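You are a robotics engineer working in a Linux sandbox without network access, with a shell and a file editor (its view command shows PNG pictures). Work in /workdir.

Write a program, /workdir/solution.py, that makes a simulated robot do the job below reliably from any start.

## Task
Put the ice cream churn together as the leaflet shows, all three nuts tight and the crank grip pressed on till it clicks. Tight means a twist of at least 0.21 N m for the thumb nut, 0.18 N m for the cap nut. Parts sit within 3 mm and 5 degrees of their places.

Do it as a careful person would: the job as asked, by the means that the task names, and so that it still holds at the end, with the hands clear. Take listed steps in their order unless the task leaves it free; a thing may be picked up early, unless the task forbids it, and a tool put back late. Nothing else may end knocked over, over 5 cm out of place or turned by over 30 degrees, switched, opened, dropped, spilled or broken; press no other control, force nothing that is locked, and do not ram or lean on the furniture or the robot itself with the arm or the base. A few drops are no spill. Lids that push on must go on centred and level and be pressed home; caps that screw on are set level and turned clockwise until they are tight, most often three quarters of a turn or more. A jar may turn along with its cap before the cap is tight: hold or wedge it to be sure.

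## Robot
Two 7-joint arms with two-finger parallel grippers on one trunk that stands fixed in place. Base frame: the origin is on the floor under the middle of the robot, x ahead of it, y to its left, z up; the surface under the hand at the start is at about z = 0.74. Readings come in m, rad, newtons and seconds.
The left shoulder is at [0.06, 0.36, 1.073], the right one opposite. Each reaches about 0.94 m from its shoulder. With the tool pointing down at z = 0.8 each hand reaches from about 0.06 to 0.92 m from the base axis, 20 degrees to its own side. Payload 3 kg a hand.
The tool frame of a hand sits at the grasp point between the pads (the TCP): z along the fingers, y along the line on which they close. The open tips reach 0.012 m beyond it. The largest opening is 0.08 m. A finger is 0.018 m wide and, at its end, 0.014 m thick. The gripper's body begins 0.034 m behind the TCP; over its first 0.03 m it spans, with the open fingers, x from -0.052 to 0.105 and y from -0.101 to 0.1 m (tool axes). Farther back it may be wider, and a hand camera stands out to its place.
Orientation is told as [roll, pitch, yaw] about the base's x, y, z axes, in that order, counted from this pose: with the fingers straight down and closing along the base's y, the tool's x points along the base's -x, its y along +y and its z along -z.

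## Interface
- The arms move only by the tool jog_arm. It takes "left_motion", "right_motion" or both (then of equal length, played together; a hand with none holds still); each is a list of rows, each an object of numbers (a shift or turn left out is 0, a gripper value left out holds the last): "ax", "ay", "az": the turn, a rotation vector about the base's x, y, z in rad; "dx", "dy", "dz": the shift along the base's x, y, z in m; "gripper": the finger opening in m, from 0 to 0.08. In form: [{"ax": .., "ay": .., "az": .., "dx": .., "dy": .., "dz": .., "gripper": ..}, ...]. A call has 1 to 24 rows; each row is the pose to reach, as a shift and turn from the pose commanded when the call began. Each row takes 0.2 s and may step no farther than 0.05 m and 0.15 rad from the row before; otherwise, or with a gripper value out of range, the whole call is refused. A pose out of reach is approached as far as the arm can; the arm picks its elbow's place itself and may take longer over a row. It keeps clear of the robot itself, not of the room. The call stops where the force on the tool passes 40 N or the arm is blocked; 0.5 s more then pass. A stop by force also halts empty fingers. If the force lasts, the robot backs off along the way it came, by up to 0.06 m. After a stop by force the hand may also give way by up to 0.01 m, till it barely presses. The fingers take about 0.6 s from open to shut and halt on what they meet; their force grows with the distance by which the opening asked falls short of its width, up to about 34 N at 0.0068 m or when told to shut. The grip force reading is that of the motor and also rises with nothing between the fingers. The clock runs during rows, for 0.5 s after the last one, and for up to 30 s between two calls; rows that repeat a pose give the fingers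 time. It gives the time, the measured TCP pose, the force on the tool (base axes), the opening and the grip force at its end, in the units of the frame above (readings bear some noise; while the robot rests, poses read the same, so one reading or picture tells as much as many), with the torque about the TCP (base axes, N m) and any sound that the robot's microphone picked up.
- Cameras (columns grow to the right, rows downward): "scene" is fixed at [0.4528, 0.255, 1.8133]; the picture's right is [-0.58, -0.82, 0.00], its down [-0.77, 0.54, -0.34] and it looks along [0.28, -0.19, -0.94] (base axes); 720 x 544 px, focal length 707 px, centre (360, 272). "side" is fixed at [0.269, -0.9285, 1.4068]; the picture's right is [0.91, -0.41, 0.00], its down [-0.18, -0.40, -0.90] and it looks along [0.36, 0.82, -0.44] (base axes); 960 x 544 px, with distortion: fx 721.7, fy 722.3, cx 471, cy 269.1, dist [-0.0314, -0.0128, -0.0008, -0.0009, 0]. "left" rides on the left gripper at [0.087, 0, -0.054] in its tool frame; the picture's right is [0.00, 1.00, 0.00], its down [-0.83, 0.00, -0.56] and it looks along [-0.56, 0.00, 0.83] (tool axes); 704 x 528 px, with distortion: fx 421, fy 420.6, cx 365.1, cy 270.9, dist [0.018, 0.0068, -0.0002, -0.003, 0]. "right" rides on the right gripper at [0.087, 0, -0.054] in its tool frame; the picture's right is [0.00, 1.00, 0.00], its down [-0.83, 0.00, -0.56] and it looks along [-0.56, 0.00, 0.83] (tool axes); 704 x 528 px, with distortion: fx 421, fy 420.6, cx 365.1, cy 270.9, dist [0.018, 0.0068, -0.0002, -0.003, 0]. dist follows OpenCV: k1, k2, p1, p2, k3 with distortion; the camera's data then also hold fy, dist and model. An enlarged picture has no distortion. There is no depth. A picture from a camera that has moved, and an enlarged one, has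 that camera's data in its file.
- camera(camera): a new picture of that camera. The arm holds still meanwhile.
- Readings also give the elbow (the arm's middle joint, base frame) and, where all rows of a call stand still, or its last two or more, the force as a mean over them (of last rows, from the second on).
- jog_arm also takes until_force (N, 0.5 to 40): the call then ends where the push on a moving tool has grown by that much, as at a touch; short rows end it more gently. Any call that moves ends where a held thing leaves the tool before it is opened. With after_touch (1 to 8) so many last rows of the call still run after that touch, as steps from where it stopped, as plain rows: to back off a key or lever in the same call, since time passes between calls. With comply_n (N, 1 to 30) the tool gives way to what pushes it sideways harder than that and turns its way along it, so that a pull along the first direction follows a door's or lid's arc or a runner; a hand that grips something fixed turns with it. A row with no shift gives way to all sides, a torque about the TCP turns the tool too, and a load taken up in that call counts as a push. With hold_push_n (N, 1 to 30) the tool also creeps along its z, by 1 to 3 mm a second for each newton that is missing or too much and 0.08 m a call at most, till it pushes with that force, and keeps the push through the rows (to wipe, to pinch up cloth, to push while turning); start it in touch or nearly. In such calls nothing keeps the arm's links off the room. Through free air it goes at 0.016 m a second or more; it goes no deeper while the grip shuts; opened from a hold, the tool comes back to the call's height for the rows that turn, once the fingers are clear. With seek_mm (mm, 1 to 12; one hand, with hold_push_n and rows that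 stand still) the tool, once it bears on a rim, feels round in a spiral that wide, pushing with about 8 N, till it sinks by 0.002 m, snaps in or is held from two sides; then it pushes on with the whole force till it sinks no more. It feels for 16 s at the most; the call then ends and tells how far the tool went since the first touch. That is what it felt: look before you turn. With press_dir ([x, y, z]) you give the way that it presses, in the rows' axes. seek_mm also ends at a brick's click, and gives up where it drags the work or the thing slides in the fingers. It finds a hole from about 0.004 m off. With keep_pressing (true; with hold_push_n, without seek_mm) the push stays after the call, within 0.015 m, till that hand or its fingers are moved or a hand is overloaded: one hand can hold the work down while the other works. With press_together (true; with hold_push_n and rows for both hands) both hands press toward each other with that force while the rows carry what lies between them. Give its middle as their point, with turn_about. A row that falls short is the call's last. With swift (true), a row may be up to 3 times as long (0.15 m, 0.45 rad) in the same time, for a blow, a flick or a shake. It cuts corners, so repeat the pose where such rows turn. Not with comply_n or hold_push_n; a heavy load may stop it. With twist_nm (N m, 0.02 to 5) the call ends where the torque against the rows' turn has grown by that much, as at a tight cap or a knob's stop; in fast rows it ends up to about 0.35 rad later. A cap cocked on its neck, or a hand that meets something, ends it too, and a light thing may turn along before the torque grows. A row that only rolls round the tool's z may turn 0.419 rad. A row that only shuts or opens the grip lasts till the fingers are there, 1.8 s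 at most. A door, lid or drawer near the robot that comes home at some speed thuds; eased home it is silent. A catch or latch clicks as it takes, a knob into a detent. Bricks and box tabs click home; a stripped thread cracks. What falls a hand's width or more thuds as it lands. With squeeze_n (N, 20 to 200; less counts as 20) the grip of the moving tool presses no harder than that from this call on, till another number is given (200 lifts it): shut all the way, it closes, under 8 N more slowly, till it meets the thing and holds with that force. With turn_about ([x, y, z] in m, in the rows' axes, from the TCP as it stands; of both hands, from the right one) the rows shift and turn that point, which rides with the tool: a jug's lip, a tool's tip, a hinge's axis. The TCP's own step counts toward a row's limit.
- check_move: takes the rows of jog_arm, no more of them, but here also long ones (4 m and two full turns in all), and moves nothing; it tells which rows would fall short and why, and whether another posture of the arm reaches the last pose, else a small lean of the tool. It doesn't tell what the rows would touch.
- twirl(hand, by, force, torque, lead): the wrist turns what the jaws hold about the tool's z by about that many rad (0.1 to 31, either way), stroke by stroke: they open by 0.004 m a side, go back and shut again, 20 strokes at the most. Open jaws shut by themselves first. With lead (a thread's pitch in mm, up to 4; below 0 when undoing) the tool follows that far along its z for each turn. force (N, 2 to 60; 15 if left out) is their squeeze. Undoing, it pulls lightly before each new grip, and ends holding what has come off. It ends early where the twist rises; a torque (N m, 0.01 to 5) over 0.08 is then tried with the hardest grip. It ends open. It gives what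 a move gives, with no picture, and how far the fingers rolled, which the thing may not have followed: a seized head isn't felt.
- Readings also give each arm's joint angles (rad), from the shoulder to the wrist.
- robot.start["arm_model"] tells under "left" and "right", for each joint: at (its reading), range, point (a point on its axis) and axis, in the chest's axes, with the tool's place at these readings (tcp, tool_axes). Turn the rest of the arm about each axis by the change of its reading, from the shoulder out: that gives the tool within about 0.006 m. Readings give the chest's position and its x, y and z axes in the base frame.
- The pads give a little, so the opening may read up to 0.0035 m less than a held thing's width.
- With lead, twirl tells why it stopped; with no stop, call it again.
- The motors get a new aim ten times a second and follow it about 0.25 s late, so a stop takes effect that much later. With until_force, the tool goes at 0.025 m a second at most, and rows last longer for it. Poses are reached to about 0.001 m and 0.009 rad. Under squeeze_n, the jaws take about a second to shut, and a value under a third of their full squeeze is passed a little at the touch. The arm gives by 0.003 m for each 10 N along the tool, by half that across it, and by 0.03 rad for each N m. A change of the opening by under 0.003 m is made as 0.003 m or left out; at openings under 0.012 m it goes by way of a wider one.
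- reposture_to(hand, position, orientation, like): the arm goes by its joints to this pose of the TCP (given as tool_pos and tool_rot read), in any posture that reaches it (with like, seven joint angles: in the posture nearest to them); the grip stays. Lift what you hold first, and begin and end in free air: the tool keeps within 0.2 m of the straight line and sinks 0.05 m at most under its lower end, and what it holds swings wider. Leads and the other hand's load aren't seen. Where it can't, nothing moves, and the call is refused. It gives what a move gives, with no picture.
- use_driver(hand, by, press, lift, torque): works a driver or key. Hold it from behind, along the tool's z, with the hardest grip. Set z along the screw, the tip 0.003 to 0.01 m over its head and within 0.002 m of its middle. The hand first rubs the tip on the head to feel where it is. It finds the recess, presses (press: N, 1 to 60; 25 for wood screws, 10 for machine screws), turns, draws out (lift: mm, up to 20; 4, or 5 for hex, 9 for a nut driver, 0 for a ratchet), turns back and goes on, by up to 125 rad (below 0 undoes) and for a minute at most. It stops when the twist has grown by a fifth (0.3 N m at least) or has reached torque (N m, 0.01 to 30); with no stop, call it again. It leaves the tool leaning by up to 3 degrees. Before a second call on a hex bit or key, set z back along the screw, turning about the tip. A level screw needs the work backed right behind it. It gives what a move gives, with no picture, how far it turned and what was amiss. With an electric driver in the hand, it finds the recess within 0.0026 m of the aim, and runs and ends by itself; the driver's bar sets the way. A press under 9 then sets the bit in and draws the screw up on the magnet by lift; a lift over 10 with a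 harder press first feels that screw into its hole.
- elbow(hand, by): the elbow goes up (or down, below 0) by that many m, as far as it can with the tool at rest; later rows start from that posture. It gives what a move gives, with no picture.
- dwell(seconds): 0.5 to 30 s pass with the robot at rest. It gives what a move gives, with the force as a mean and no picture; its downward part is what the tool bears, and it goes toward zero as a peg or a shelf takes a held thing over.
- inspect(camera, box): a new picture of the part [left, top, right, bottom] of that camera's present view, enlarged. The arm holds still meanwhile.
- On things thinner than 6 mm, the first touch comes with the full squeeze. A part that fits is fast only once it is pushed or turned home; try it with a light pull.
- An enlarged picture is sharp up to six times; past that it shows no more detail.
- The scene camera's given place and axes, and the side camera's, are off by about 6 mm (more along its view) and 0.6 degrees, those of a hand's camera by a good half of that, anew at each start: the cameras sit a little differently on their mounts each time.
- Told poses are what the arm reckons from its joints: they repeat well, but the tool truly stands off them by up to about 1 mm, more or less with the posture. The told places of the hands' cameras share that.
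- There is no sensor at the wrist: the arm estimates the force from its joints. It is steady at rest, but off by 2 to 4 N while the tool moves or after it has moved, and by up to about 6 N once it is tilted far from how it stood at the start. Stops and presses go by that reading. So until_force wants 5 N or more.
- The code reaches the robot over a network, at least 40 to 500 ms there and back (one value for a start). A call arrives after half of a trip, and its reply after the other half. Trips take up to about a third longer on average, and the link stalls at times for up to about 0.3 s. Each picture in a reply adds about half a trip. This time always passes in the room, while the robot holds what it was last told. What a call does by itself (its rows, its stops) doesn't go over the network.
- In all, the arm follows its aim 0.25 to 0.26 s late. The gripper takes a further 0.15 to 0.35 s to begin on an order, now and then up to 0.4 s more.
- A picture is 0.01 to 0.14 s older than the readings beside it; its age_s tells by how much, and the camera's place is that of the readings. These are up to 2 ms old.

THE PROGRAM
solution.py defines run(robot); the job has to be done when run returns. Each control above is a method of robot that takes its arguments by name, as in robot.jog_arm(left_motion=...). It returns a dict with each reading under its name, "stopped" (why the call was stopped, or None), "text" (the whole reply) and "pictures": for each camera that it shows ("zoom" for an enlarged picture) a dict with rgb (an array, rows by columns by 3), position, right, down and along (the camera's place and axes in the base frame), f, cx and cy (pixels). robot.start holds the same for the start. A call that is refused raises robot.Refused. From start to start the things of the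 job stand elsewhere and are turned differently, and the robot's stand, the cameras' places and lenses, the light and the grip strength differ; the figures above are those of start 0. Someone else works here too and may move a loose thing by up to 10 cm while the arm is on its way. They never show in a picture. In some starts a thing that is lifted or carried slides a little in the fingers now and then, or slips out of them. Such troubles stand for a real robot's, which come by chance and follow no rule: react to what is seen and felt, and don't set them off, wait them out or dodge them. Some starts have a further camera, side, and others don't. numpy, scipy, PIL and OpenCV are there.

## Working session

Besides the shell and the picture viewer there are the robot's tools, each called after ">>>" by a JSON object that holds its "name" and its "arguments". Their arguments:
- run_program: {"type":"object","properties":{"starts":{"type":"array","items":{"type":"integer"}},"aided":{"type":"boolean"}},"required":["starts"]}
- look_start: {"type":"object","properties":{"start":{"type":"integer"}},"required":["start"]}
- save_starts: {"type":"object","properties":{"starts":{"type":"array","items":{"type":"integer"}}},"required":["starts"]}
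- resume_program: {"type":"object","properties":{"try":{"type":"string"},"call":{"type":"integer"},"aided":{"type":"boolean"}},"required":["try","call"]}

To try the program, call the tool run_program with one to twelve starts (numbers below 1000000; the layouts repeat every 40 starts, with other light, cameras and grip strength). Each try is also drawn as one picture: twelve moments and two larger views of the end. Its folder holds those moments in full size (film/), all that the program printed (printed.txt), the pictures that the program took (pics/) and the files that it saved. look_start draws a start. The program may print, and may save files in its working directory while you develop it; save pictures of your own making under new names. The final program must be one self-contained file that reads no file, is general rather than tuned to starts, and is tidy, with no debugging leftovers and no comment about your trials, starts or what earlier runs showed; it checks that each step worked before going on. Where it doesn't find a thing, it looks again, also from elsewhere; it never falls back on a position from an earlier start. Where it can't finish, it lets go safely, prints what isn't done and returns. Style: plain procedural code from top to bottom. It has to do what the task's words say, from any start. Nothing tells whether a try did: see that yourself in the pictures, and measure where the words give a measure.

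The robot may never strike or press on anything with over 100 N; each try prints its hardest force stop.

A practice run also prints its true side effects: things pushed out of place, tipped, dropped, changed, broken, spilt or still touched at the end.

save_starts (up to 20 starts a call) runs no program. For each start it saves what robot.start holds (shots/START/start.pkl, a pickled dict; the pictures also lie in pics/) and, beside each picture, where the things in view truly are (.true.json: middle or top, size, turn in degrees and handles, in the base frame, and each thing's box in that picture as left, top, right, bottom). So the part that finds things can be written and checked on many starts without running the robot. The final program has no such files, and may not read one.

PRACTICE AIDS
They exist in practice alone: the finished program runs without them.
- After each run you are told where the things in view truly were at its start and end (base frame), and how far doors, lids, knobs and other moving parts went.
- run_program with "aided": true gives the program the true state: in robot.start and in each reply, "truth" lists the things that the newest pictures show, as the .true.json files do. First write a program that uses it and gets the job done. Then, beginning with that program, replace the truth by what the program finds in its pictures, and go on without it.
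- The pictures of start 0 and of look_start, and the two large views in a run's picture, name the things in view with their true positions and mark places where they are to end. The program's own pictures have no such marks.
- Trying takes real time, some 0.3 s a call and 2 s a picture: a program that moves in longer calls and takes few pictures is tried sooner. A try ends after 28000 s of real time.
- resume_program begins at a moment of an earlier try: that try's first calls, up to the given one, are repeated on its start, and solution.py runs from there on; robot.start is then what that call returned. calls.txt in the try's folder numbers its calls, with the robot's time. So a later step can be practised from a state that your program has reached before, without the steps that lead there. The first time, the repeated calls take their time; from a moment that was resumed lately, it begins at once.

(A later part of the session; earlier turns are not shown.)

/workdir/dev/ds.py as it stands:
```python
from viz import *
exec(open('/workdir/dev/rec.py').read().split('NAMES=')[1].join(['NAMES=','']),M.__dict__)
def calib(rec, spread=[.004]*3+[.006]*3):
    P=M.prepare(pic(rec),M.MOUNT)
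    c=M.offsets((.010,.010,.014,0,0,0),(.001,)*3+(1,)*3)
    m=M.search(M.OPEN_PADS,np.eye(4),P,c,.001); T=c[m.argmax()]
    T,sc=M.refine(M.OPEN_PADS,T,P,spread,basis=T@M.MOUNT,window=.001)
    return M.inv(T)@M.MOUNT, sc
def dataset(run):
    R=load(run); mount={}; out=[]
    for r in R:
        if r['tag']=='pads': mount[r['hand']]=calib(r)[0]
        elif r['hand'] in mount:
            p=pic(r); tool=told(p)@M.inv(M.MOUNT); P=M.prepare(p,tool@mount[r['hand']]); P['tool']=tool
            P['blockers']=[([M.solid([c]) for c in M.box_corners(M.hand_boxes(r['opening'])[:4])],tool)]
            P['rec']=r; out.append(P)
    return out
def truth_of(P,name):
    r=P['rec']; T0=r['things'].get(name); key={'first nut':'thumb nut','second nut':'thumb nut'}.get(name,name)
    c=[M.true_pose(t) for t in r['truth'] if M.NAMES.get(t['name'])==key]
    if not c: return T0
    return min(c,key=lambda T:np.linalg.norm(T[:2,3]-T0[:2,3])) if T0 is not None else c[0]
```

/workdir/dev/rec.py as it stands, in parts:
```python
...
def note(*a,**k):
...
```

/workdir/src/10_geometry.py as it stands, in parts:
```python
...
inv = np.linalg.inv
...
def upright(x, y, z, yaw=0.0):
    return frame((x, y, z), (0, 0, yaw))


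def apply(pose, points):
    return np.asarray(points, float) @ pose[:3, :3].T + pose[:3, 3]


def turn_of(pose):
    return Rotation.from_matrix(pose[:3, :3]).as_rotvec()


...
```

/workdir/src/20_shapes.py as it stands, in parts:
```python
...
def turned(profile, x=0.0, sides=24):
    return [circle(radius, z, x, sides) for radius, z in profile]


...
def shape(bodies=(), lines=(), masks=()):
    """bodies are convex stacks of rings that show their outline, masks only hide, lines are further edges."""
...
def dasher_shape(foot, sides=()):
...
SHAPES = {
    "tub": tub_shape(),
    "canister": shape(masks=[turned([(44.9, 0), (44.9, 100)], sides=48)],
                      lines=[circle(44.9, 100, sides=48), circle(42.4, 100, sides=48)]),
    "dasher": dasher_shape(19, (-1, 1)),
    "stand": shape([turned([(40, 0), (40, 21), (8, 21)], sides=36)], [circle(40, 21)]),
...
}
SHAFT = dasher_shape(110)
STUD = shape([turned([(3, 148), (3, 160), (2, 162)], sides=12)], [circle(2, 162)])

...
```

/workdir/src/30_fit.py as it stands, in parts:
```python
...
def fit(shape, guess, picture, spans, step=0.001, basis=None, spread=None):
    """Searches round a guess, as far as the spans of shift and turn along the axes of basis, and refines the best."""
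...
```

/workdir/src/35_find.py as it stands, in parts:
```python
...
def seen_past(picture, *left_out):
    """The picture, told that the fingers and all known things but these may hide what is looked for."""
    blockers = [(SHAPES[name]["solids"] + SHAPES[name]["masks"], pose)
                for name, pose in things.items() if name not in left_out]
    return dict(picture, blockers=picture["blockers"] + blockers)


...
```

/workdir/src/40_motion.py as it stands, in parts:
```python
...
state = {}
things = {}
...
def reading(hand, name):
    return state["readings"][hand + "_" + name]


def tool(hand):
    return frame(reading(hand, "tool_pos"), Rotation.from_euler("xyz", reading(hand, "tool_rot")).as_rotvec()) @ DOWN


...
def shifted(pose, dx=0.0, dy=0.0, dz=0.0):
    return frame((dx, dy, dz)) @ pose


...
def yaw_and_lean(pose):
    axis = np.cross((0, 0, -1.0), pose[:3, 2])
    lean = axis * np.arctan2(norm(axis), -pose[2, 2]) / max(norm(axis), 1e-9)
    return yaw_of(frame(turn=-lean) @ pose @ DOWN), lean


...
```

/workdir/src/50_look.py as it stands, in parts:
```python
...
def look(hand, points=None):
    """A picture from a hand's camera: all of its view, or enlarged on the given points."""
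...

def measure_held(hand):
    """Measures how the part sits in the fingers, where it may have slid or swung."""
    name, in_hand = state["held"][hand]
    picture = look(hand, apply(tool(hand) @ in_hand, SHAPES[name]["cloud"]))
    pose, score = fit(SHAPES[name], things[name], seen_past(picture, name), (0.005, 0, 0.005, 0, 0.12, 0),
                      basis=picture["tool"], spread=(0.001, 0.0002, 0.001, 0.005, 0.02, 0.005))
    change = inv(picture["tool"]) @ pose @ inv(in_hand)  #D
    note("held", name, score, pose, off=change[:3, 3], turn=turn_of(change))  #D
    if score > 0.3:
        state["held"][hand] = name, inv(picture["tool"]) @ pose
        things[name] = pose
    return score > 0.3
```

```bash
cd /workdir; cat src/60_plan.py src/70_handle.py
```

```text
# ---------------------------------------------------------------- choosing grasps

# Where the pads take a part, in mm: the x of an upright axis, their distance from it, their height, the step
# in degrees by which the hand may turn round that axis, and the part's width there. Last comes how far the
# hand may lean if it is to put the part on the churn; below 0, the hold serves only to move it on the table.
NUT_HOLDS = [(0, 0, 16, 60, 26, 0), (0, 0, 16, 15, 28, -1)]
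HOLDS = {
    "tub": [(0, radius, 88, 15, 11, -1) for radius in (-80.5, 80.5)],
    "canister": [(0, radius, 92, 15, 5, 0.3) for radius in (-43.65, 43.65)],
    "dasher": [(0, 0, 125, 15, 14, 0.45)],
    "lid": [(0, 0, 30, 15, 31, 0.3)],
    "bridge": [(x, 0, 14, 180, 32, 0.45) for x in range(-60, 61, 10)],
    "first nut": NUT_HOLDS,
    "second nut": NUT_HOLDS,
    "crank": [(0, 0, 14, 360, 27, 0), (54.7, 0, 27, 15, 8, -1)],
    "cap nut": [(0, 0, 18, 60, 26, 0), (0, 0, 18, 15, 28, -1)],
    "grip": [(0, 0, 37, 15, 25, 0)],
}
SPARE_OPENING = 0.016
HOVER = 0.055
TABLE_EDGE = 0.56
FORK_HEADING = 0.35
ORDER = ["canister", "dasher", "lid", "bridge", "first nut", "second nut", "crank", "cap nut", "grip"]


def grasps(name, final):
    """The ways to hold a part: a cost, the tool's pose in the part's frame and the width."""
    found = []
    for x, radius, z, step, width, most_lean in HOLDS[name]:
        for pitch, yaw in itertools.product(np.arange(-6, 7) * 0.15, np.radians(np.arange(0, 360, step))):
            if not final or abs(pitch) < most_lean + 0.01:
                height = max(z, 2 + 12 * np.cos(pitch) + 9 * np.sin(abs(pitch)))
                pose = upright(x / 1000, 0, 0, yaw) @ hand_pose(0, radius / 1000, height / 1000, 0, pitch)
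                if clearance(pose, hand_boxes(0)[4:], SHAPES[name]["cloud"]) > 0.003:
                    found.append((2 * abs(pitch) + 0.02 * abs(x) + 0.5 * (most_lean < 0), pose, width / 1000))
    return found


def effort(hand, pose, boxes, cloud):
    """What it costs to come down to this pose: in room, reach and turn of the wrist. Infinite if it can't be done."""
    reach = max(stretch(hand, shifted(pose, dz=up)) for up in (0, HOVER))
    if reach > REACH:
        return np.inf
    turn = abs(wrist_turn(hand, pose))
    if turn > 2.55 or apply(pose, box_corners(hand_boxes(0)[4:]))[..., 2].min() < TABLE + 0.01:
        return np.inf
    room = min(clearance(shifted(pose, dz=up), boxes, cloud) for up in (0, 0.03))
    if room < 0.005:
        return np.inf
    return 100 * max(0.02 - room, 0) + 30 * max(reach - 0.68, 0) + 0.1 * turn


def ways_to_take(hand, name, pose, choices, cloud):
    """Those grasps that suit the part at this pose, the easiest first."""
    ways = [(cost + effort(hand, pose @ grasp, hand_boxes(width + SPARE_OPENING), cloud), grasp, width)
            for cost, grasp, width in choices]
    return sorted((way for way in ways if way[0] < np.inf), key=lambda way: way[0])


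def best_place(hand, name, grasp, width, places, final):
    """Of the places for a part, the easiest with this grasp, and its cost."""
    boxes = hand_boxes(width + SPARE_OPENING)[4 if final else 0:]
    cloud = obstacles(name, "dasher") if final else obstacles(name)
    costs = [effort(hand, place @ grasp, boxes, cloud) + 0.05 * norm(turn_of(inv(place) @ things[name])) for place in places]
    return min(costs), places[int(np.argmin(costs))]


def plan(hand, name, places, final):
    """The best grasp that takes a part from where it stands to one of the places: cost, grasp, width and place."""
    plans = []
    for cost, grasp, width in ways_to_take(hand, name, things[name], grasps(name, final), obstacles(name)):
        more, place = best_place(hand, name, grasp, width, places, final)
        if name == "tub":
            pull = (place - things[name])[:2, 3]
            more += 2 - 2 * (place[:2, :3] @ grasp[:3, 3]) @ pull / norm(grasp[:2, 3]) / norm(pull)
        if more < np.inf:
            here = norm(turn_of(inv(tool(hand)) @ things[name] @ grasp)) < 0.12
            plans.append((cost + more - 0.5 * here, grasp, width, place))
        if len(plans) == 40:
            break
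    return min(plans, key=lambda entry: entry[0], default=None)


def plan_move(name, drawback):
    """The hand and the free place on the table to move a part with and to, at the least cost and drawback."""
    cloud, start = obstacles(name), things[name]
    ground, outline = cKDTree(cloud[:, :2]), spaced([SHAPES[name]["footprint"]], 40)[0]
    ways = [(hand, way) for hand in SIGN for way in ways_to_take(hand, name, start, grasps(name, False), cloud)[:6]]
    turns = np.radians(np.arange(0, 360, 15 if name == "bridge" else 40))
    spots = [upright(x, y, TABLE, yaw_of(start) + turn) for x, y, turn
             in itertools.product(np.arange(0.58, 0.77, 0.02), np.arange(-0.32, 0.55, 0.02), turns)]
    best = (np.inf, None, None)
    for cost, spot in sorted(((5 * norm(spot[:2, 3] - start[:2, 3]), spot) for spot in spots), key=lambda entry: entry[0]):
        if not ways or cost + min(way[0] for _, way in ways) > best[0] - 0.4:
            break
        points = apply(spot, outline)[:, :2]
        if points[:, 0].min() < TABLE_EDGE or ground.query(points, distance_upper_bound=0.016)[0].min() < 0.015:
            continue
        more, hand = min((plain + effort(hand, spot @ grasp, hand_boxes(width + SPARE_OPENING), cloud), hand)
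                         for hand, (plain, grasp, width) in ways)
        if cost + more < best[0]:
            best = min(best, (cost + more + drawback(spot), hand, spot), key=lambda entry: entry[0])
    note("plan move", name, *best)  #D
    return best[1:]


def plan_handover(name):
    """How to move a part so that the left hand can take it to the churn; failing that, how to make room round it."""
    cloud = obstacles(name)
    level = [choice for choice in grasps(name, True) if choice[1][2, 2] < -0.999]
    hand, spot = plan_move(name, lambda spot: min((way[0] for way in ways_to_take("left", name, spot, level, cloud)),
                                                  default=np.inf))
    if hand:
        return hand, name, spot
    body = cKDTree(apply(things[name], SHAPES[name]["cloud"]))
    loose = [other for other in ORDER if other in things and other != name and other not in state["seated"]]
    gaps = {other: body.query(things[other][:3, 3])[0] for other in loose}
    for other in sorted((other for other in loose if gaps[other] < 0.13), key=gaps.get):
        hand, spot = plan_move(other, lambda spot: 0 if body.query(spot[:3, 3])[0] > 0.15 and spot[1, 3] < -0.1 else np.inf)
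        if hand:
            return hand, other, spot
    raise RuntimeError("neither hand can get at the " + name)


def fork_pose(tub, distance):
    """The right hand, level and with its camera down, at this distance from the churn's axis."""
    return upright(*tub[:2, 3], TABLE + 0.15, FORK_HEADING) @ hand_pose(-distance, 0, 0, 0, -np.pi / 2 - 0.03)


def plan_tub(home):
    """A place for the tub, close to its home, where its studs are in reach and the other parts have room."""
    others, tub = obstacles("tub"), things["tub"]
    room, needs = cKDTree(others), []
    for index, name in enumerate(ORDER):
        cloud = obstacles("tub", *ORDER[:index + 1])
        ways = [(hand, way) for hand in SIGN for way in ways_to_take(hand, name, things[name], grasps(name, False), cloud)]
        if ways and norm(things[name][:2, 3] - tub[:2, 3]) < 0.3:
            needs.append((name, sorted(ways, key=lambda way: way[1][0])))
    best_cost, best = np.inf, tub
    shifts = itertools.product(np.arange(-10, 4) * 0.01, np.arange(-3, 9) * 0.01)
    for shift in sorted(shifts, key=norm):
        cost, place = 25 * norm(shift) + 0.8 * any(shift), shifted(tub, *shift)
        if cost >= best_cost:
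            break
        cost += 3 * (any(shift) and norm(place[:2, 3] - home[:2, 3]) > 0.043)
        cloud = apply(place, SHAPES["tub"]["cloud"])
        reaches = [stretch("left", hand_pose(*apply(place, (x, 0, 0.17)))) for x in (-STUD_X, STUD_X)]
        if max(*reaches, stretch("right", fork_pose(place, 0.06))) > 0.703 - 0.006 * any(shift) or place[0, 3] < 0.68:
            continue
        if any(shift) and min(room.query(cloud - share * np.r_[shift, 0], distance_upper_bound=0.02)[0].min()
                              for share in (0, 0.4)) < 0.015:
            continue
        for name, ways in needs:
            least = np.inf
            for hand, (plain, grasp, width) in ways:
                if plain >= least:
                    break
                gap = clearance(things[name] @ grasp, hand_boxes(width + SPARE_OPENING), cloud)
                if gap > 0.01:
                    least = min(least, plain + 100 * max(0.022 - gap, 0))
            cost += min(max(least - ways[0][1][0] - 1, 0), 10)
        if cost < best_cost:
            best_cost, best = cost, place
    note("plan tub", "tub", best_cost, best, shift=best[:3, 3] - tub[:3, 3])  #D
    return best


# ---------------------------------------------------------------- taking and putting down

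def lower(hand, target, step=0.004, force=9):
    """Feels its way down toward the target; gives how far above it the tool came to rest."""
    while True:
        height = tool(hand)[2, 3]
        stopped = move(hand, target, step, until_force=force)["stopped"]
        if not stopped or tool(hand)[2, 3] > height - 0.001:
            return tool(hand)[2, 3] - target[2, 3]


def rise(hand, height=HOVER):
    move(hand, within_reach(hand, shifted(tool(hand), dz=height)), 0.012)


def holds(hand):
    """Whether the fingers still have the part that they took; forgets it if not."""
    if hand in state["held"] and reading(hand, "opening") < max(state["width"] - 0.006, 0.002):
        note("LOST", state["held"][hand][0], reading(hand, "opening"))  #D
        del things[state["held"].pop(hand)[0]]
    return hand in state["held"]


def pick(hand, name, places, final):
    """Looks closely at a part and closes the fingers on it; tells whether a grasp suits one of the places."""
    seen = False
    for _ in range(6):
        choice = plan(hand, name, places, final)
        if choice is None:
            return False
        _, grasp, width, _ = choice
        target = things[name] @ grasp
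        away = inv(tool(hand)) @ shifted(target, dz=HOVER)
        if seen and norm(away[:3, 3]) < 0.008 and norm(turn_of(away)) < 0.2:
            break
        park(OTHER[hand])
        calibrate(hand)
        travel(hand, shifted(target, dz=HOVER), width + SPARE_OPENING)
        seen = look_closely(hand, name)
    else:
        raise RuntimeError("the %s could not be made out from close by" % name)
    move(hand, shifted(target, dz=HOVER))
    if lower(hand, target) > 0.003:
        raise RuntimeError("the fingers met something on their way to the " + name)
    settle(hand, target)
    state["width"] = grip(hand, 0)
    note("pick", name, state["width"], target @ inv(grasp), hand=hand, cost=choice[0], lean=norm(yaw_and_lean(target)[1]), x=grasp[0, 3])  #D
    if not max(width - 0.005, 0.002) < state["width"] < width + 0.004:
        grip(hand, width + SPARE_OPENING)
        raise RuntimeError("the fingers did not close on the " + name)
    state["held"][hand] = name, inv(grasp)
    return True


def release(hand):
    name, in_hand = state["held"].pop(hand)
    things[name] = tool(hand) @ in_hand
    grip(hand, state["width"] + SPARE_OPENING)


def carry(hand, pose):
    """Takes what the hand holds through free air to this pose."""
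    name, in_hand = state["held"][hand]
    travel(hand, pose @ inv(in_hand))
    if not holds(hand):
        raise RuntimeError("the %s slipped out of the fingers" % name)


def put_down(hand, place):
    name = state["held"][hand][0]
    carry(hand, shifted(place, dz=0.02))
    measure_held(hand)
    target = place @ inv(state["held"][hand][1])
    move(hand, shifted(target, dz=0.01))
    lower(hand, shifted(target, dz=-0.006), 0.0015, 6)
    release(hand)
    things[name] = upright(*things[name][:2, 3], TABLE, yaw_of(things[name]))
    rise(hand)


def fetch(name, seats):
    """Gets a part into the left hand, by way of another place on the table where need be."""
    for _ in range(6):
        survey([name])
        if pick("left", name, [things["tub"] @ seat for seat in seats], True):
            return rise("left")
        hand, part, spot = plan_handover(name)
        if pick(hand, part, [spot], False):
            state["spot"] = spot
            rise(hand)
            put_down(hand, spot)
    raise RuntimeError("the %s could not be brought within reach" % name)


def hold_over(name, seats, height):
    """Holds a part this high over the easiest of its seats, which are given in the tub's frame; gives that seat."""
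    if "left" not in state["held"]:
        fetch(name, seats)
    places = [things["tub"] @ seat for seat in seats]
    place = best_place("left", name, inv(state["held"]["left"][1]), state["width"], places, True)[1]
    seat = inv(things["tub"]) @ place
    carry("left", shifted(place, dz=height))
    if not measure_held("left"):
        raise RuntimeError("the %s does not sit in the fingers as it was taken" % name)
    if not track_churn("left"):
        raise RuntimeError("the churn is not where it stood")
    return seat


def around(radius, count):
    return [upright(radius * np.cos(angle), radius * np.sin(angle), 0) for angle in np.arange(count) * 2 * np.pi / count]


PROBES = [np.eye(4)] + around(0.0012, 6) + around(0.0024, 10)


def slide_on(goal, entry, probes=PROBES):
    """Lowers the held part to the goal, above which the fit begins at the height entry.

    Where it comes to bear too high, it is lifted and tried again a little off. Tells whether it got there.
    """
    name, in_hand = state["held"]["left"]
    target = goal @ inv(in_hand)
    move("left", shifted(target, dz=tool("left")[2, 3] - target[2, 3]))
    short = entry + 0.004 + lower("left", shifted(target, dz=entry + 0.004), 0.002)
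    for probe in probes:
        target = goal @ probe @ inv(in_hand)
        settle("left", shifted(target, dz=short))
        short = lower("left", shifted(target, dz=-0.006), 0.0012, 7) - 0.006
        note("slide", name, tool("left") @ in_hand, short=short, force=np.array(reading("left", "wrist_force")) / 1000)  #D
        if not holds("left"):
            raise RuntimeError("the %s slipped out of the fingers" % name)
        if short < min(0.003, entry / 2):
            return True
        rise("left", 0.004)
        short += 0.004
    rise("left", 0.02)
    return False


def press(hand, force):
    """Presses down with this force and eases off; gives the lowest height of the tool."""
    jog(hand, [{"dz": 0.0}] * 12, hold_push_n=force)
    note("press", force, tool(hand)[:3, 3], np.array(reading(hand, "wrist_force")) / 1000)  #D
    return tool(hand)[2, 3]
```

```bash
cd /workdir; cat src/80_steps.py src/90_run.py; cat dev/mk dev/rec.py dev/straight.py dev/pr dev/ov.py
```

```text
# ---------------------------------------------------------------- the steps of the leaflet

ANY_TURN = np.radians(np.arange(0, 360, 15))
EITHER_WAY = (0, np.pi)


def seats_at(x, height, turns):
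    return [upright(x, 0, height, turn) for turn in turns]


def on_axis(height):
    """Where the dasher's shaft passes this height above the table."""
    return apply(things["dasher"], (0, 0, TABLE + height - things["dasher"][2, 3]))


def centred(pose, point):
    return shifted(pose, *(point[:2] - pose[:2, 3]))


def confirm(name, place):
    """Looks whether a part that has been let go sits in its place, and counts it to the churn if so."""
    things[name] = place
    rise("left")
    pose, score = locate(name, place, look_at("left", name), 0.004)
    note("confirm", name, score, pose, off=pose[:3, 3] - place[:3, 3])  #D
    if score < 0.3 or norm(pose[:3, 3] - place[:3, 3]) > 0.003:
        raise RuntimeError("the %s does not sit in its place" % name)
    things[name] = pose
    state["seated"].append(name)


def place_tub():
    """Measures the tub, and draws it a little way over the table where the arms need that."""
    for _ in range(4):
        survey(list(LOOKS))
        park("right")
        over = within_reach("left", hand_pose(*things["tub"][:2, 3], 0.99, yaw_of(things["tub"]) + np.pi / 2))
        travel("left", over, 0.08)
        if not look_closely("left", "tub"):
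            continue
        place = plan_tub(state.setdefault("tub at first", things["tub"]))
        if norm(place - things["tub"]) < 0.008:
            return
        if not pick("left", "tub", [place], False):
            raise RuntimeError("the left hand cannot get at the tub")
        lower("left", place @ inv(state["held"]["left"][1]), 0.003, 25)
        release("left")
        things["tub"] = upright(*things["tub"][:2, 3], TABLE, yaw_of(things["tub"]))
        rise("left", 0.08)
    raise RuntimeError("the tub could not be brought within reach")


def seat_canister():
    seat = hold_over("canister", seats_at(0, 0.014, ANY_TURN), 0.105)
    if not slide_on(things["tub"] @ seat, 0.014):
        raise RuntimeError("the canister does not go into its ring")
    release("left")
    confirm("canister", things["tub"] @ seat)


def seat_dasher():
    seat = hold_over("dasher", seats_at(0, 0.018, EITHER_WAY), 0.115)
    place = centred(things["tub"] @ seat, things["canister"][:3, 3])
    if not slide_on(place, 0.012):
        raise RuntimeError("the dasher does not go into its socket")
    release("left")
    things["dasher"] = place
    rise("left")
    if not measure_shaft("left", 0.08):
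        raise RuntimeError("the dasher does not stand in the canister")
    state["seated"].append("dasher")


def seat_lid():
    seat = hold_over("lid", seats_at(0, 0.1075, ANY_TURN), 0.08)
    place = centred(things["tub"] @ seat, things["canister"][:3, 3])
    in_hand = state["held"]["left"][1]
    if not slide_on(centred(shifted(place, dz=0.028), on_axis(0.152)), 0.0145):
        raise RuntimeError("the lid does not go over the shaft")
    settle("left", shifted(place, dz=0.012) @ inv(in_hand))
    short = lower("left", shifted(place, dz=-0.004) @ inv(in_hand), 0.0012, 12) - 0.004
    note("lid down", "lid", tool("left") @ in_hand, short=short)  #D
    release("left")
    rise("left", 0.02)
    over = hand_pose(*place[:2, 3], place[2, 3] + 0.025 + 0.012, yaw_and_lean(tool("left"))[0])
    move("left", shifted(over, dz=0.015))
    grip("left", 0.02)
    settle("left", shifted(over, dz=0.012))
    lower("left", shifted(over, dz=-0.005), 0.0015)
    if press("left", 28) > over[2, 3] + 0.0015:
        raise RuntimeError("the lid does not go home")
    rise("left", 0.012)
    grip("left", 0.05)
    things["dasher"] = upright(*place[:2, 3], things["dasher"][2, 3], yaw_of(things["dasher"]))
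    confirm("lid", place)


def seat_bridge():
    seat = hold_over("bridge", seats_at(0, 0.136, EITHER_WAY), 0.052)
    if not slide_on(things["tub"] @ seat, 0.026, PROBES[:1]):
        raise RuntimeError("the bridge does not go over the studs")
    release("left")
    confirm("bridge", things["tub"] @ seat)


def twist():
    """Turns the nut between the jaws on in small steps; gives the twist that it bore, read as it is let go."""
    turns = np.arange(-5, 6) * np.pi / 3
    turn = turns[abs(wrist_turn("left", tool("left")) + turns - 1.0).argmin()]
    move("left", tool("left") @ frame(turn=(0, 0, -turn - 0.08)))
    jog("left", [{"az": -0.04}, {"az": -0.08}, {"az": -0.08}])
    free, opening = reading("left", "wrist_torque")[2], reading("left", "opening")
    jog("left", [{"gripper": 0.0}], squeeze_n=200)
    for _ in range(30):
        jog("left", [{"az": -0.04}] * 2)
        if reading("left", "wrist_torque")[2] - free > 0.33:
            break
    borne = reading("left", "wrist_torque")[2]
    grip("left", opening)
    note("twist", free, borne, reading("left", "wrist_torque")[2], steps=_ + 1)  #D
    return min(borne - free, borne - reading("left", "wrist_torque")[2] + 0.03)


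def screw_down(name, place):
    """Runs the nut that the left hand has set on its thread down to its place, and tightens it."""
    lowest = (place @ inv(state["held"].pop("left")[1]))[2, 3] - 0.001
    things[name] = place
    for _ in range(9):
        if tool("left")[2, 3] < lowest:
            move("left", shifted(tool("left"), dz=lowest - tool("left")[2, 3]))
        reply = send("twirl", hand="left", by=25, force=15, torque=0.3, lead=1)
        note("twirl", name, tool("left")[:3, 3], reply["stopped"])  #D
        if reply["stopped"] and twist() > 0.27:
            return
    raise RuntimeError("the %s does not come tight" % name)


def seat_thumb_nut(name, x):
    seat = hold_over(name, seats_at(x, 0.148, ANY_TURN), 0.034)
    stud = things["tub"] @ upright(x, 0, 0)
    picture = seen_past(look("left", apply(stud, STUD["cloud"])), "tub")
    pose, score = fit(STUD, stud, picture, (0.002, 0.002, 0, 0, 0, 0), 0.0005)
    note("stud", name, score, pose[:3, 3], off=pose[:3, 3] - stud[:3, 3])  #D
    place = centred(things["tub"] @ seat, (pose if score > 0.3 else stud)[:3, 3])
    if not slide_on(shifted(place, dz=0.006), 0.008):
        raise RuntimeError("the %s does not go on its stud" % name)
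    screw_down(name, place)
    confirm(name, centred(place @ upright(0, 0, 0, yaw_and_lean(tool("left"))[0] - yaw_of(place)), tool("left")[:3, 3]))


def swing(centre, angle):
    """Takes the left hand round the upright axis through this point."""
    pivot, count = frame(centre), int(abs(angle) / 0.04) + 1
    follow("left", [pivot @ upright(0, 0, 0, angle * (index + 1) / count) @ inv(pivot) @ tool("left") for index in range(count)])


def seat_crank():
    seat = hold_over("crank", seats_at(0, 0.1495, [-np.pi / 2]), 0.042)
    measure_shaft("left", 0.015)
    place = centred(things["tub"] @ seat, on_axis(0.16))
    place = place @ upright(0, 0, 0, wrap(yaw_of(things["dasher"]) - yaw_of(place), np.pi / 2))
    turns = [upright(0, 0, 0, turn) for turn in (0, 0.12, -0.12, 0.24, -0.24)]
    if not slide_on(place, 0.0095, turns + PROBES[1:7]):
        raise RuntimeError("the crank does not go on the square of the shaft")
    crank = tool("left") @ state["held"]["left"][1]
    rise("left", 0.001)
    swing(crank[:3, 3], wrap(FORK_HEADING + np.pi + 0.03 - yaw_of(crank)))
    release("left")
    state["seated"].append("crank")
    rise("left")
    if not measure_crank():
        state["seated"].remove("crank")
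        raise RuntimeError("the crank does not sit on the shaft")


def measure_crank():
    """Measures which way the crank points; it may droop until the cap nut is tight."""
    pose, score = fit(SHAPES["crank"], things["crank"], seen_past(look_at("left", "crank"), "crank", "dasher"),
                      (0.001, 0.001, 0, 0, 0.2, 0.25), spread=(0.001, 0.001, 0.001, 0.03, 0.1, 0.1))
    note("crank", "crank", score, pose)  #D
    if score > 0.3:
        things["crank"] = pose
    return score > 0.3


def straight(hand, target, step=0.04, **options):
    """Moves the tool along a line, turning it the shortest way."""
    start = tool(hand)
    shift, turn = target[:3, 3] - start[:3, 3], turn_of(target @ inv(start))
    count = int(max(norm(shift) / step, norm(turn) / 0.12)) + 1
    shares = (np.arange(count) + 1) / count
    return follow(hand, [shifted(frame(start[:3, 3], turn * share) @ frame(turn=turn_of(start)), *shift * share)
                         for share in shares], **options)


FORK_START = (0.56, -0.1, 1.03)


def fork_crank():
    """Sets the fingers of the right hand on either side of the crank, so that it cannot turn along with the nut."""
    park("right")
    travel("right", hand_pose(0.54, -0.26, 1.03), 0.048)
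    send("reposture_to", hand="right", position=FORK_START, orientation=[0, -np.pi / 2 - 0.03, FORK_HEADING],
         like=[1.45, 1.15, -0.9, 1.55, -2.3, 0.65, -2.9])
    state["forked"] = True
    churn = centred(things["tub"], on_axis(0.16))
    straight("right", fork_pose(churn, 0.15))
    settle_level = fork_pose(churn, 0.11)
    straight("right", settle_level, 0.02)
    for _ in range(3):
        straight("right", fork_pose(churn, 0.06), 0.003, until_force=8)
    if norm(tool("right")[:3, 3] - fork_pose(churn, 0.06)[:3, 3]) > 0.004:
        raise RuntimeError("the right hand cannot get at the crank")
    grip("right", 0.034)


def unfork():
    if state.pop("forked", False):
        grip("right", 0.048)
        straight("right", tool("right") @ frame((0, 0, -0.09)), 0.015)
        straight("right", shifted(tool("right"), *(FORK_START - tool("right")[:3, 3])))
        send("reposture_to", hand="right", position=[0.54, -0.3, 1.03], orientation=[0, 0, 0], like=[0.1, 0, 0, 2.2, 0, 0.9, 0.1])


def seat_cap_nut():
    seat = hold_over("cap nut", seats_at(0, 0.161, ANY_TURN), 0.03)
    measure_shaft("left", 0.015)
    place = centred(things["tub"] @ seat, on_axis(0.17))
    if not slide_on(shifted(place, dz=0.006), 0.004):
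        raise RuntimeError("the cap nut does not go on the shaft")
    fork_crank()
    screw_down("cap nut", place)
    unfork()
    confirm("cap nut", centred(place @ upright(0, 0, 0, yaw_and_lean(tool("left"))[0] - yaw_of(place)), tool("left")[:3, 3]))
    things["crank"] = upright(*things["cap nut"][:2, 3], TABLE + 0.1495, FORK_HEADING + np.pi - 0.1)
    travel("left", hand_pose(*apply(things["crank"], (0.04, 0, 0.085)), FORK_HEADING), 0.05)
    if not measure_crank():
        raise RuntimeError("the crank is not to be seen on the shaft")


def seat_grip():
    pin = inv(things["tub"]) @ things["crank"] @ upright(PIN_X, 0, 0)
    seat = hold_over("grip", [upright(*pin[:2, 3], 0.16, turn) for turn in ANY_TURN], 0.046)
    measure_crank()
    place = centred(things["tub"] @ seat, apply(things["crank"], (PIN_X, 0, 0.03)))
    state["heard"] = ""
    if not slide_on(shifted(place, dz=0.002), 0.0245):
        raise RuntimeError("the grip does not go on its pin")
    release("left")
    over = hand_pose(*tool("left")[:2, 3], place[2, 3] + 0.046 + 0.012, yaw_and_lean(tool("left"))[0])
    move("left", shifted(over, dz=0.012), 0.012)
    grip("left", 0)
    lower("left", shifted(over, dz=-0.005), 0.0015)
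    for force in (14, 22, 29, 35):
        if "snap" not in state["heard"]:
            press("left", force)
    rise("left", 0.012)
    grip("left", 0.025 + SPARE_OPENING)
    if "snap" not in state["heard"]:
        raise RuntimeError("the grip does not click home")
    confirm("grip", centred(place, over[:3, 3]))


def square_crank():
    """Turns the crank by its grip until it stands square to the bridge, toward the robot."""
    for _ in range(4):
        travel("left", hand_pose(*apply(things["crank"], (PIN_X, 0, 0.1)), yaw_of(things["crank"]) + np.pi), 0.044)
        if not (track_churn("left") and measure_crank()):
            raise RuntimeError("the churn is not where it stood")
        angle = wrap(yaw_of(things["tub"]) - np.pi / 2 - yaw_of(things["crank"]))
        note("square", np.degrees(angle))  #D
        if abs(angle) < 0.025:
            return
        target = hand_pose(*apply(things["crank"], (PIN_X, 0, 0.0475)), yaw_of(things["crank"]) + np.pi)
        move("left", shifted(target, dz=0.04))
        if lower("left", target) > 0.003:
            raise RuntimeError("the fingers met something on their way to the grip")
        grip("left", 0)
        swing(things["crank"][:3, 3], angle)
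        grip("left", 0.044)
        rise("left")
        things["crank"] = things["crank"] @ upright(0, 0, 0, angle)
        things["grip"] = things["crank"] @ upright(PIN_X, 0, 0.0105)
    raise RuntimeError("the crank does not stay square to the bridge")


STEPS = [
    ("place the tub", place_tub),
    ("seat the canister", seat_canister),
    ("seat the dasher", seat_dasher),
    ("press on the lid", seat_lid),
    ("lay on the bridge", seat_bridge),
    ("tighten the first thumb nut", lambda: seat_thumb_nut("first nut", STUD_X)),
    ("tighten the second thumb nut", lambda: seat_thumb_nut("second nut", -STUD_X)),
    ("put on the crank", seat_crank),
    ("tighten the cap nut", seat_cap_nut),
    ("press on the grip", seat_grip),
    ("set the crank square", square_crank),
]


def run(robot):
    state.update(robot=robot, readings=robot.start, held={}, seated=[], heard="", back=0.9,
                 mount={hand: MOUNT for hand in SIGN})
    for title, step in STEPS:
        step()
    park("left")
#!/bin/bash
# dev/mk [extra.py]: builds solution.py with the logging; dev/mk final: without
cd /workdir
if [ "$1" = final ]; then cat src/*.py | grep -v '#D$' > solution.py
else cat src/*.py dev/rec.py $1 > solution.py; fi
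python3 -c "compile(open('/workdir/solution.py').read(),'s','exec')" && wc -l solution.py

# ---- dev recorder
import pickle as _pk, traceback as _tb
LOG=[]
_send=send
def send(control, **a):
    r=_send(control, **a)
    if r.get('pictures') and control in ('inspect','camera'):
        h=a['camera']; rd=state['readings']
        LOG.append(dict(tag=state.get('tag'),hand=h,truth=r.get('truth'),opening=rd.get(h+'_opening'),mount=state.get('mount',{}).get(h),
                        things={k:v.copy() for k,v in things.items()},held=dict(state.get('held',{})),time=rd['time'],call=state.get('calls',0)+1))
    state['calls']=state.get('calls',0)+1
    if r.get('stopped') and 'as much as was asked' not in r['stopped']: print('  [stop]',state['calls'],r['stopped'])
    for l in r['text'].split('\n'):
        if 'out of reach' in l or 'heard' in l: print('  [text]',state['calls'],l[:160])
    return r
NAMES={'churn tub':'tub','churn canister':'canister','dasher':'dasher','canister lid':'lid','churn bridge':'bridge','churn crank':'crank','thumb nut':'thumb nut','cap nut':'cap nut','crank grip':'grip','dasher stand':'stand'}
def true_pose(t):
    T=upright(t['centre'][0],t['centre'][1],t['foot_top_z'][0],np.radians(t['yaw']))
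    if NAMES[t['name']] in ('thumb nut','cap nut'): return T@upright(0,0,0,np.radians(30))
    return T@frame((-.026,0,0)) if NAMES[t['name']]=='crank' else T
def true_things(truth):
    out={}
    for t in truth:
        n=NAMES.get(t['name'])
        if n=='thumb nut': n='second nut' if 'first nut' in out else 'first nut'
        if n: out[n]=true_pose(t)
    return out
def _f(v):
    if isinstance(v,np.ndarray) and v.shape==(4,4): return '[%.1f %.1f %.1f y%.1f t%.1f]'%(*v[:3,3]*1000,np.degrees(yaw_of(v)),np.degrees(np.arccos(min(1,abs(v[2,2])))))
    if isinstance(v,np.ndarray): return '('+' '.join('%.1f'%(x*1000) for x in v)+')'
    if isinstance(v,(float,np.floating)): return '%.4f'%v if abs(v)<.1 else '%.2f'%v
    return str(v)
def note(*a,**k):
    tr=''
    T=[v for v in a if isinstance(v,np.ndarray) and v.shape==(4,4)]
    if T and LOG and LOG[-1]['truth']:
        key={'first nut':'thumb nut','second nut':'thumb nut'}.get(a[1],a[1])
        c=[true_pose(t) for t in LOG[-1]['truth'] if NAMES.get(t['name'])==key]
        if c:
            c=min(c,key=lambda P:norm(P[:3,3]-T[0][:3,3])); per=np.radians(LOOKS[a[1]][2]) if a[1] in LOOKS else 0
            tr=' ERR'+_f(T[0][:3,3]-c[:3,3])+(' %.1f'%np.degrees(wrap(yaw_of(T[0])-yaw_of(c),per)) if per else '')
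    if LOG: LOG[-1].setdefault('notes',[]).append((a,k))
    print('%d t%.0f'%(state.get('calls',0),state['readings']['time']),*map(_f,a),*['%s=%s'%(n,_f(v)) for n,v in k.items()],tr,flush=True)
def dump():
    _pk.dump(LOG,open('log.pkl','wb')); print(' '*1500)
def run(robot):
    state.update(robot=robot, readings=robot.start, held={}, seated=[], heard="", back=0.9, mount={hand: MOUNT for hand in SIGN})
    try:
        for title, step in STEPS:
            note('== '+title); step()
        park("left"); park("right")
    except Exception: _tb.print_exc(file=__import__('sys').stdout)
    finally: dump()
#!/bin/bash
if [ -z "$1" ] || [ "$1" = last ]; then d=$(ls -d /workdir/runs/* | tail -1); else d=$(ls -d /workdir/runs/$1* | head -1); fi
echo $d; grep -v '^ *$' $d/printed.txt | cut -c1-${2:-330}
"""dev/ov.py run cols width call...: overlays of the noted poses on the pictures of these calls"""
import sys; sys.path.insert(0,'/workdir/dev')
from ds import *
def picture(r):
    p=pic(r); tool=told(p)@M.inv(M.MOUNT); P=M.prepare(p,tool@r['mount']); P['tool']=tool
    P['blockers']=[([M.solid([c]) for c in M.box_corners(M.hand_boxes(r['opening'])[:4])],tool)]
    M.things.clear(); M.things.update(r['things'])
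    for h,(n,G) in r['held'].items():
        if h==r['hand']: M.things[n]=tool@G
    return P
def records(run):
    run=glob.glob('/workdir/runs/'+run+'*')[0] if not run.startswith('/') else run
    return {r['call']:r for r in load(run)}
if __name__=='__main__':
    ims=[];tags=[]
    for a in sys.argv[3:]:
        if 'start' in a: R=records(a); run=a; continue
        r=R[int(a)]; P=picture(r); items=[]; tag=run[4:]+':'+a
        for n,k in r.get('notes',[]):
            T=[v for v in n if isinstance(v,np.ndarray) and v.shape==(4,4)]
            if T and n[0] in ('held','track','close','confirm','crank','shaft','stud'):
                items.append((M.SHAFT if n[0]=='shaft' else M.STUD if n[0]=='stud' else M.SHAPES[n[1]],T[0])); tag+=' %s %s %.2f'%n[:3]; name=n[1]
        if items: P=M.seen_past(P,name,*(['tub'] if 'stud' in tag else []))
        ims.append(draw(P,items)); tags.append(tag)
    sheet(ims,int(sys.argv[1]),int(sys.argv[2]),tags=tags)
```

```bash
cd /workdir; python3 - <<'EOF'
import re
p='src/20_shapes.py'; s=open(p).read()
s=s.replace('''SHAFT = dasher_shape(110)
''','''FULL_CANISTER = shape([turned([(44.9, 0), (44.9, 100)], sides=48)], SHAPES["canister"]["lines"])
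SHAFT = dasher_shape(110)
''')
open(p,'w').write(s)
p='src/50_look.py'; s=open(p).read()
i=s.index('def measure_held')
s=s[:i]+'''def measure_held(hand):
    """Measures how the part sits in the fingers, where it may have slid down or swung."""
    name, in_hand = state["held"][hand]
    body = apply(tool(hand) @ in_hand, SHAPES[name]["cloud"])
    picture = seen_past(look(hand, np.vstack([body, body - (0, 0, 0.015)])), name)
    outline = FULL_CANISTER if name == "canister" else SHAPES[name]
    pads = upright(*picture["tool"][:3, 3], yaw_and_lean(picture["tool"])[0])
    spread = (0.0005, 0.0005, 0.002, 0.02, 0.02, 0.005)
    pose, score = fit(outline, things[name], picture, (0, 0, 0.002, 0, 0.04, 0), basis=pads, spread=spread)
    slid, slid_score = fit(outline, shifted(things[name], dz=-0.014), picture, (0, 0, 0.017, 0, 0.3, 0),
                           basis=shifted(pads, dz=-0.014), spread=spread)
    note("  narrow/wide", score, slid_score, (slid - pose)[:3, 3])  #D
    if slid_score > score + 0.08:
        pose, score = slid, slid_score
    change = inv(picture["tool"]) @ pose @ inv(in_hand)  #D
    note("held", name, score, pose, off=change[:3, 3], turn=turn_of(change))  #D
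    if score > 0.3:
        state["held"][hand] = name, inv(picture["tool"]) @ pose
        things[name] = pose
    return score > 0.3
'''
open(p,'w').write(s)
p='src/70_handle.py'; s=open(p).read()
s=s.replace('''reading(hand, "opening") < max(state["width"] - 0.006, 0.002):''','''reading(hand, "opening") < 0.0015:''')
open(p,'w').write(s)
EOF
cat dev/ds.py; ls runs | tail -8; dev/pr 021_start11 200 | grep -v 'near\|find' | head -40
```

```text
from viz import *
exec(open('/workdir/dev/rec.py').read().split('NAMES=')[1].join(['NAMES=','']),M.__dict__)
def calib(rec, spread=[.004]*3+[.006]*3):
    P=M.prepare(pic(rec),M.MOUNT)
    c=M.offsets((.010,.010,.014,0,0,0),(.001,)*3+(1,)*3)
    m=M.search(M.OPEN_PADS,np.eye(4),P,c,.001); T=c[m.argmax()]
    T,sc=M.refine(M.OPEN_PADS,T,P,spread,basis=T@M.MOUNT,window=.001)
    return M.inv(T)@M.MOUNT, sc
def dataset(run):
    R=load(run); mount={}; out=[]
    for r in R:
        if r['tag']=='pads': mount[r['hand']]=calib(r)[0]
        elif r['hand'] in mount:
            p=pic(r); tool=told(p)@M.inv(M.MOUNT); P=M.prepare(p,tool@mount[r['hand']]); P['tool']=tool
            P['blockers']=[([M.solid([c]) for c in M.box_corners(M.hand_boxes(r['opening'])[:4])],tool)]
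            P['rec']=r; out.append(P)
    return out
def truth_of(P,name):
    r=P['rec']; T0=r['things'].get(name); key={'first nut':'thumb nut','second nut':'thumb nut'}.get(name,name)
    c=[M.true_pose(t) for t in r['truth'] if M.NAMES.get(t['name'])==key]
    if not c: return T0
    return min(c,key=lambda T:np.linalg.norm(T[:2,3]-T0[:2,3])) if T0 is not None else c[0]
018_start7
018_start9
019_start12
019_start5
020_start12
021_start11
021_start12
021_start4
/workdir/runs/021_start11
0 t0 == place the tub 
3 t5 calibrate left 0.76 
7 t17 close tub 0.57 [795.5 131.7 740.0 y-86.0 t0.0] off=(-1.3 0.3 0.0)  ERR(0.5 -1.3 0.0) 0.0
8 t17 plan tub tub 1.51 [775.5 151.7 740.0 y-86.0 t0.0] shift=(-20.0 20.0 0.0)  ERR(-19.5 18.7 0.0) 0.0
10 t23 close tub 0.61 [794.0 129.8 740.0 y-87.4 t0.0] off=(-1.5 -1.8 0.0)  ERR(-1.0 -3.2 0.0) -1.4
17 t31 pick tub 0.0103 [794.0 129.8 740.0 y-87.4 t0.0] hand=left cost=0.58 lean=0.0000 x=-0.0208  ERR(-1.0 -3.2 0.0) -1.4
22 t42 close tub 0.56 [772.1 142.9 740.0 y-91.9 t0.0] off=(-3.2 -2.8 0.0)  ERR(0.1 -0.1 0.0) 0.1
23 t42 plan tub tub 0.0000 [772.1 142.9 740.0 y-91.9 t0.0] shift=(0.0 0.0 0.0)  ERR(0.1 -0.1 0.0) 0.1
23 t42 == seat the canister 
25 t47 close canister 0.90 [617.3 288.8 740.0 y0.0 t0.0] off=(0.1 0.7 -0.0)  ERR(0.3 -1.2 -0.0)
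32 t56 pick canister 0.0036 [617.3 288.8 740.0 y0.0 t0.0] hand=left cost=-0.34 lean=0.0000 x=0.0000  ERR(0.3 -1.2 -0.0)
35 t62 held canister 0.69 [774.7 139.9 855.7 y-61.8 t0.3] off=(-3.7 0.0 3.7) turn=(0.8 0.8 -0.3)  ERR(2.7 -3.1 -3.3)
36 t62 track tub 0.63 [771.8 141.6 740.0 y-92.2 t0.0] off=(-0.3 -1.3 0.0)  ERR(-0.2 -1.4 0.0) -0.2
44 t80 slide canister [773.1 140.9 750.8 y-62.1 t0.3] short=-0.0035 force=(2.9 0.2 2.1)  ERR(1.1 -2.1 -108.2)
47 t83 confirm canister 0.80 [770.3 142.9 754.0 y-62.2 t0.0] off=(-1.5 1.3 -0.0)  ERR(-0.7 -0.1 -0.0)
47 t83 == seat the dasher 
49 t86 close dasher 0.73 [813.0 341.6 744.0 y128.9 t0.0] off=(-0.9 0.4 -0.0)  ERR(-0.0 -0.4 -0.0) -0.1
56 t94 pick dasher 0.0137 [813.0 341.6 744.0 y128.9 t0.0] hand=left cost=-0.17 lean=0.0000 x=0.0000  ERR(-0.0 -0.4 -0.0) -0.1
58 t99 LOST dasher 0.0044 
Traceback (most recent call last):
  File "solution.py", line 1422, in run
    note('== '+title); step()
                       ~~~~^^
  File "solution.py", line 1126, in seat_dasher
    seat = hold_over("dasher", seats_at(0, 0.018, EITHER_WAY), 0.115)
  File "solution.py", line 1019, in hold_over
    carry("left", shifted(place, dz=height))
    ~~~~~^^^^^^^^^^^^^^^^^^^^^^^^^^^^^^^^^^^
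  File "solution.py", line 983, in carry
    raise RuntimeError("the %s slipped out of the fingers" % name)
RuntimeError: the dasher slipped out of the fingers
```

```bash
cd /workdir; dev/mk dev/straight.py
```

```text
1432 solution.py
```

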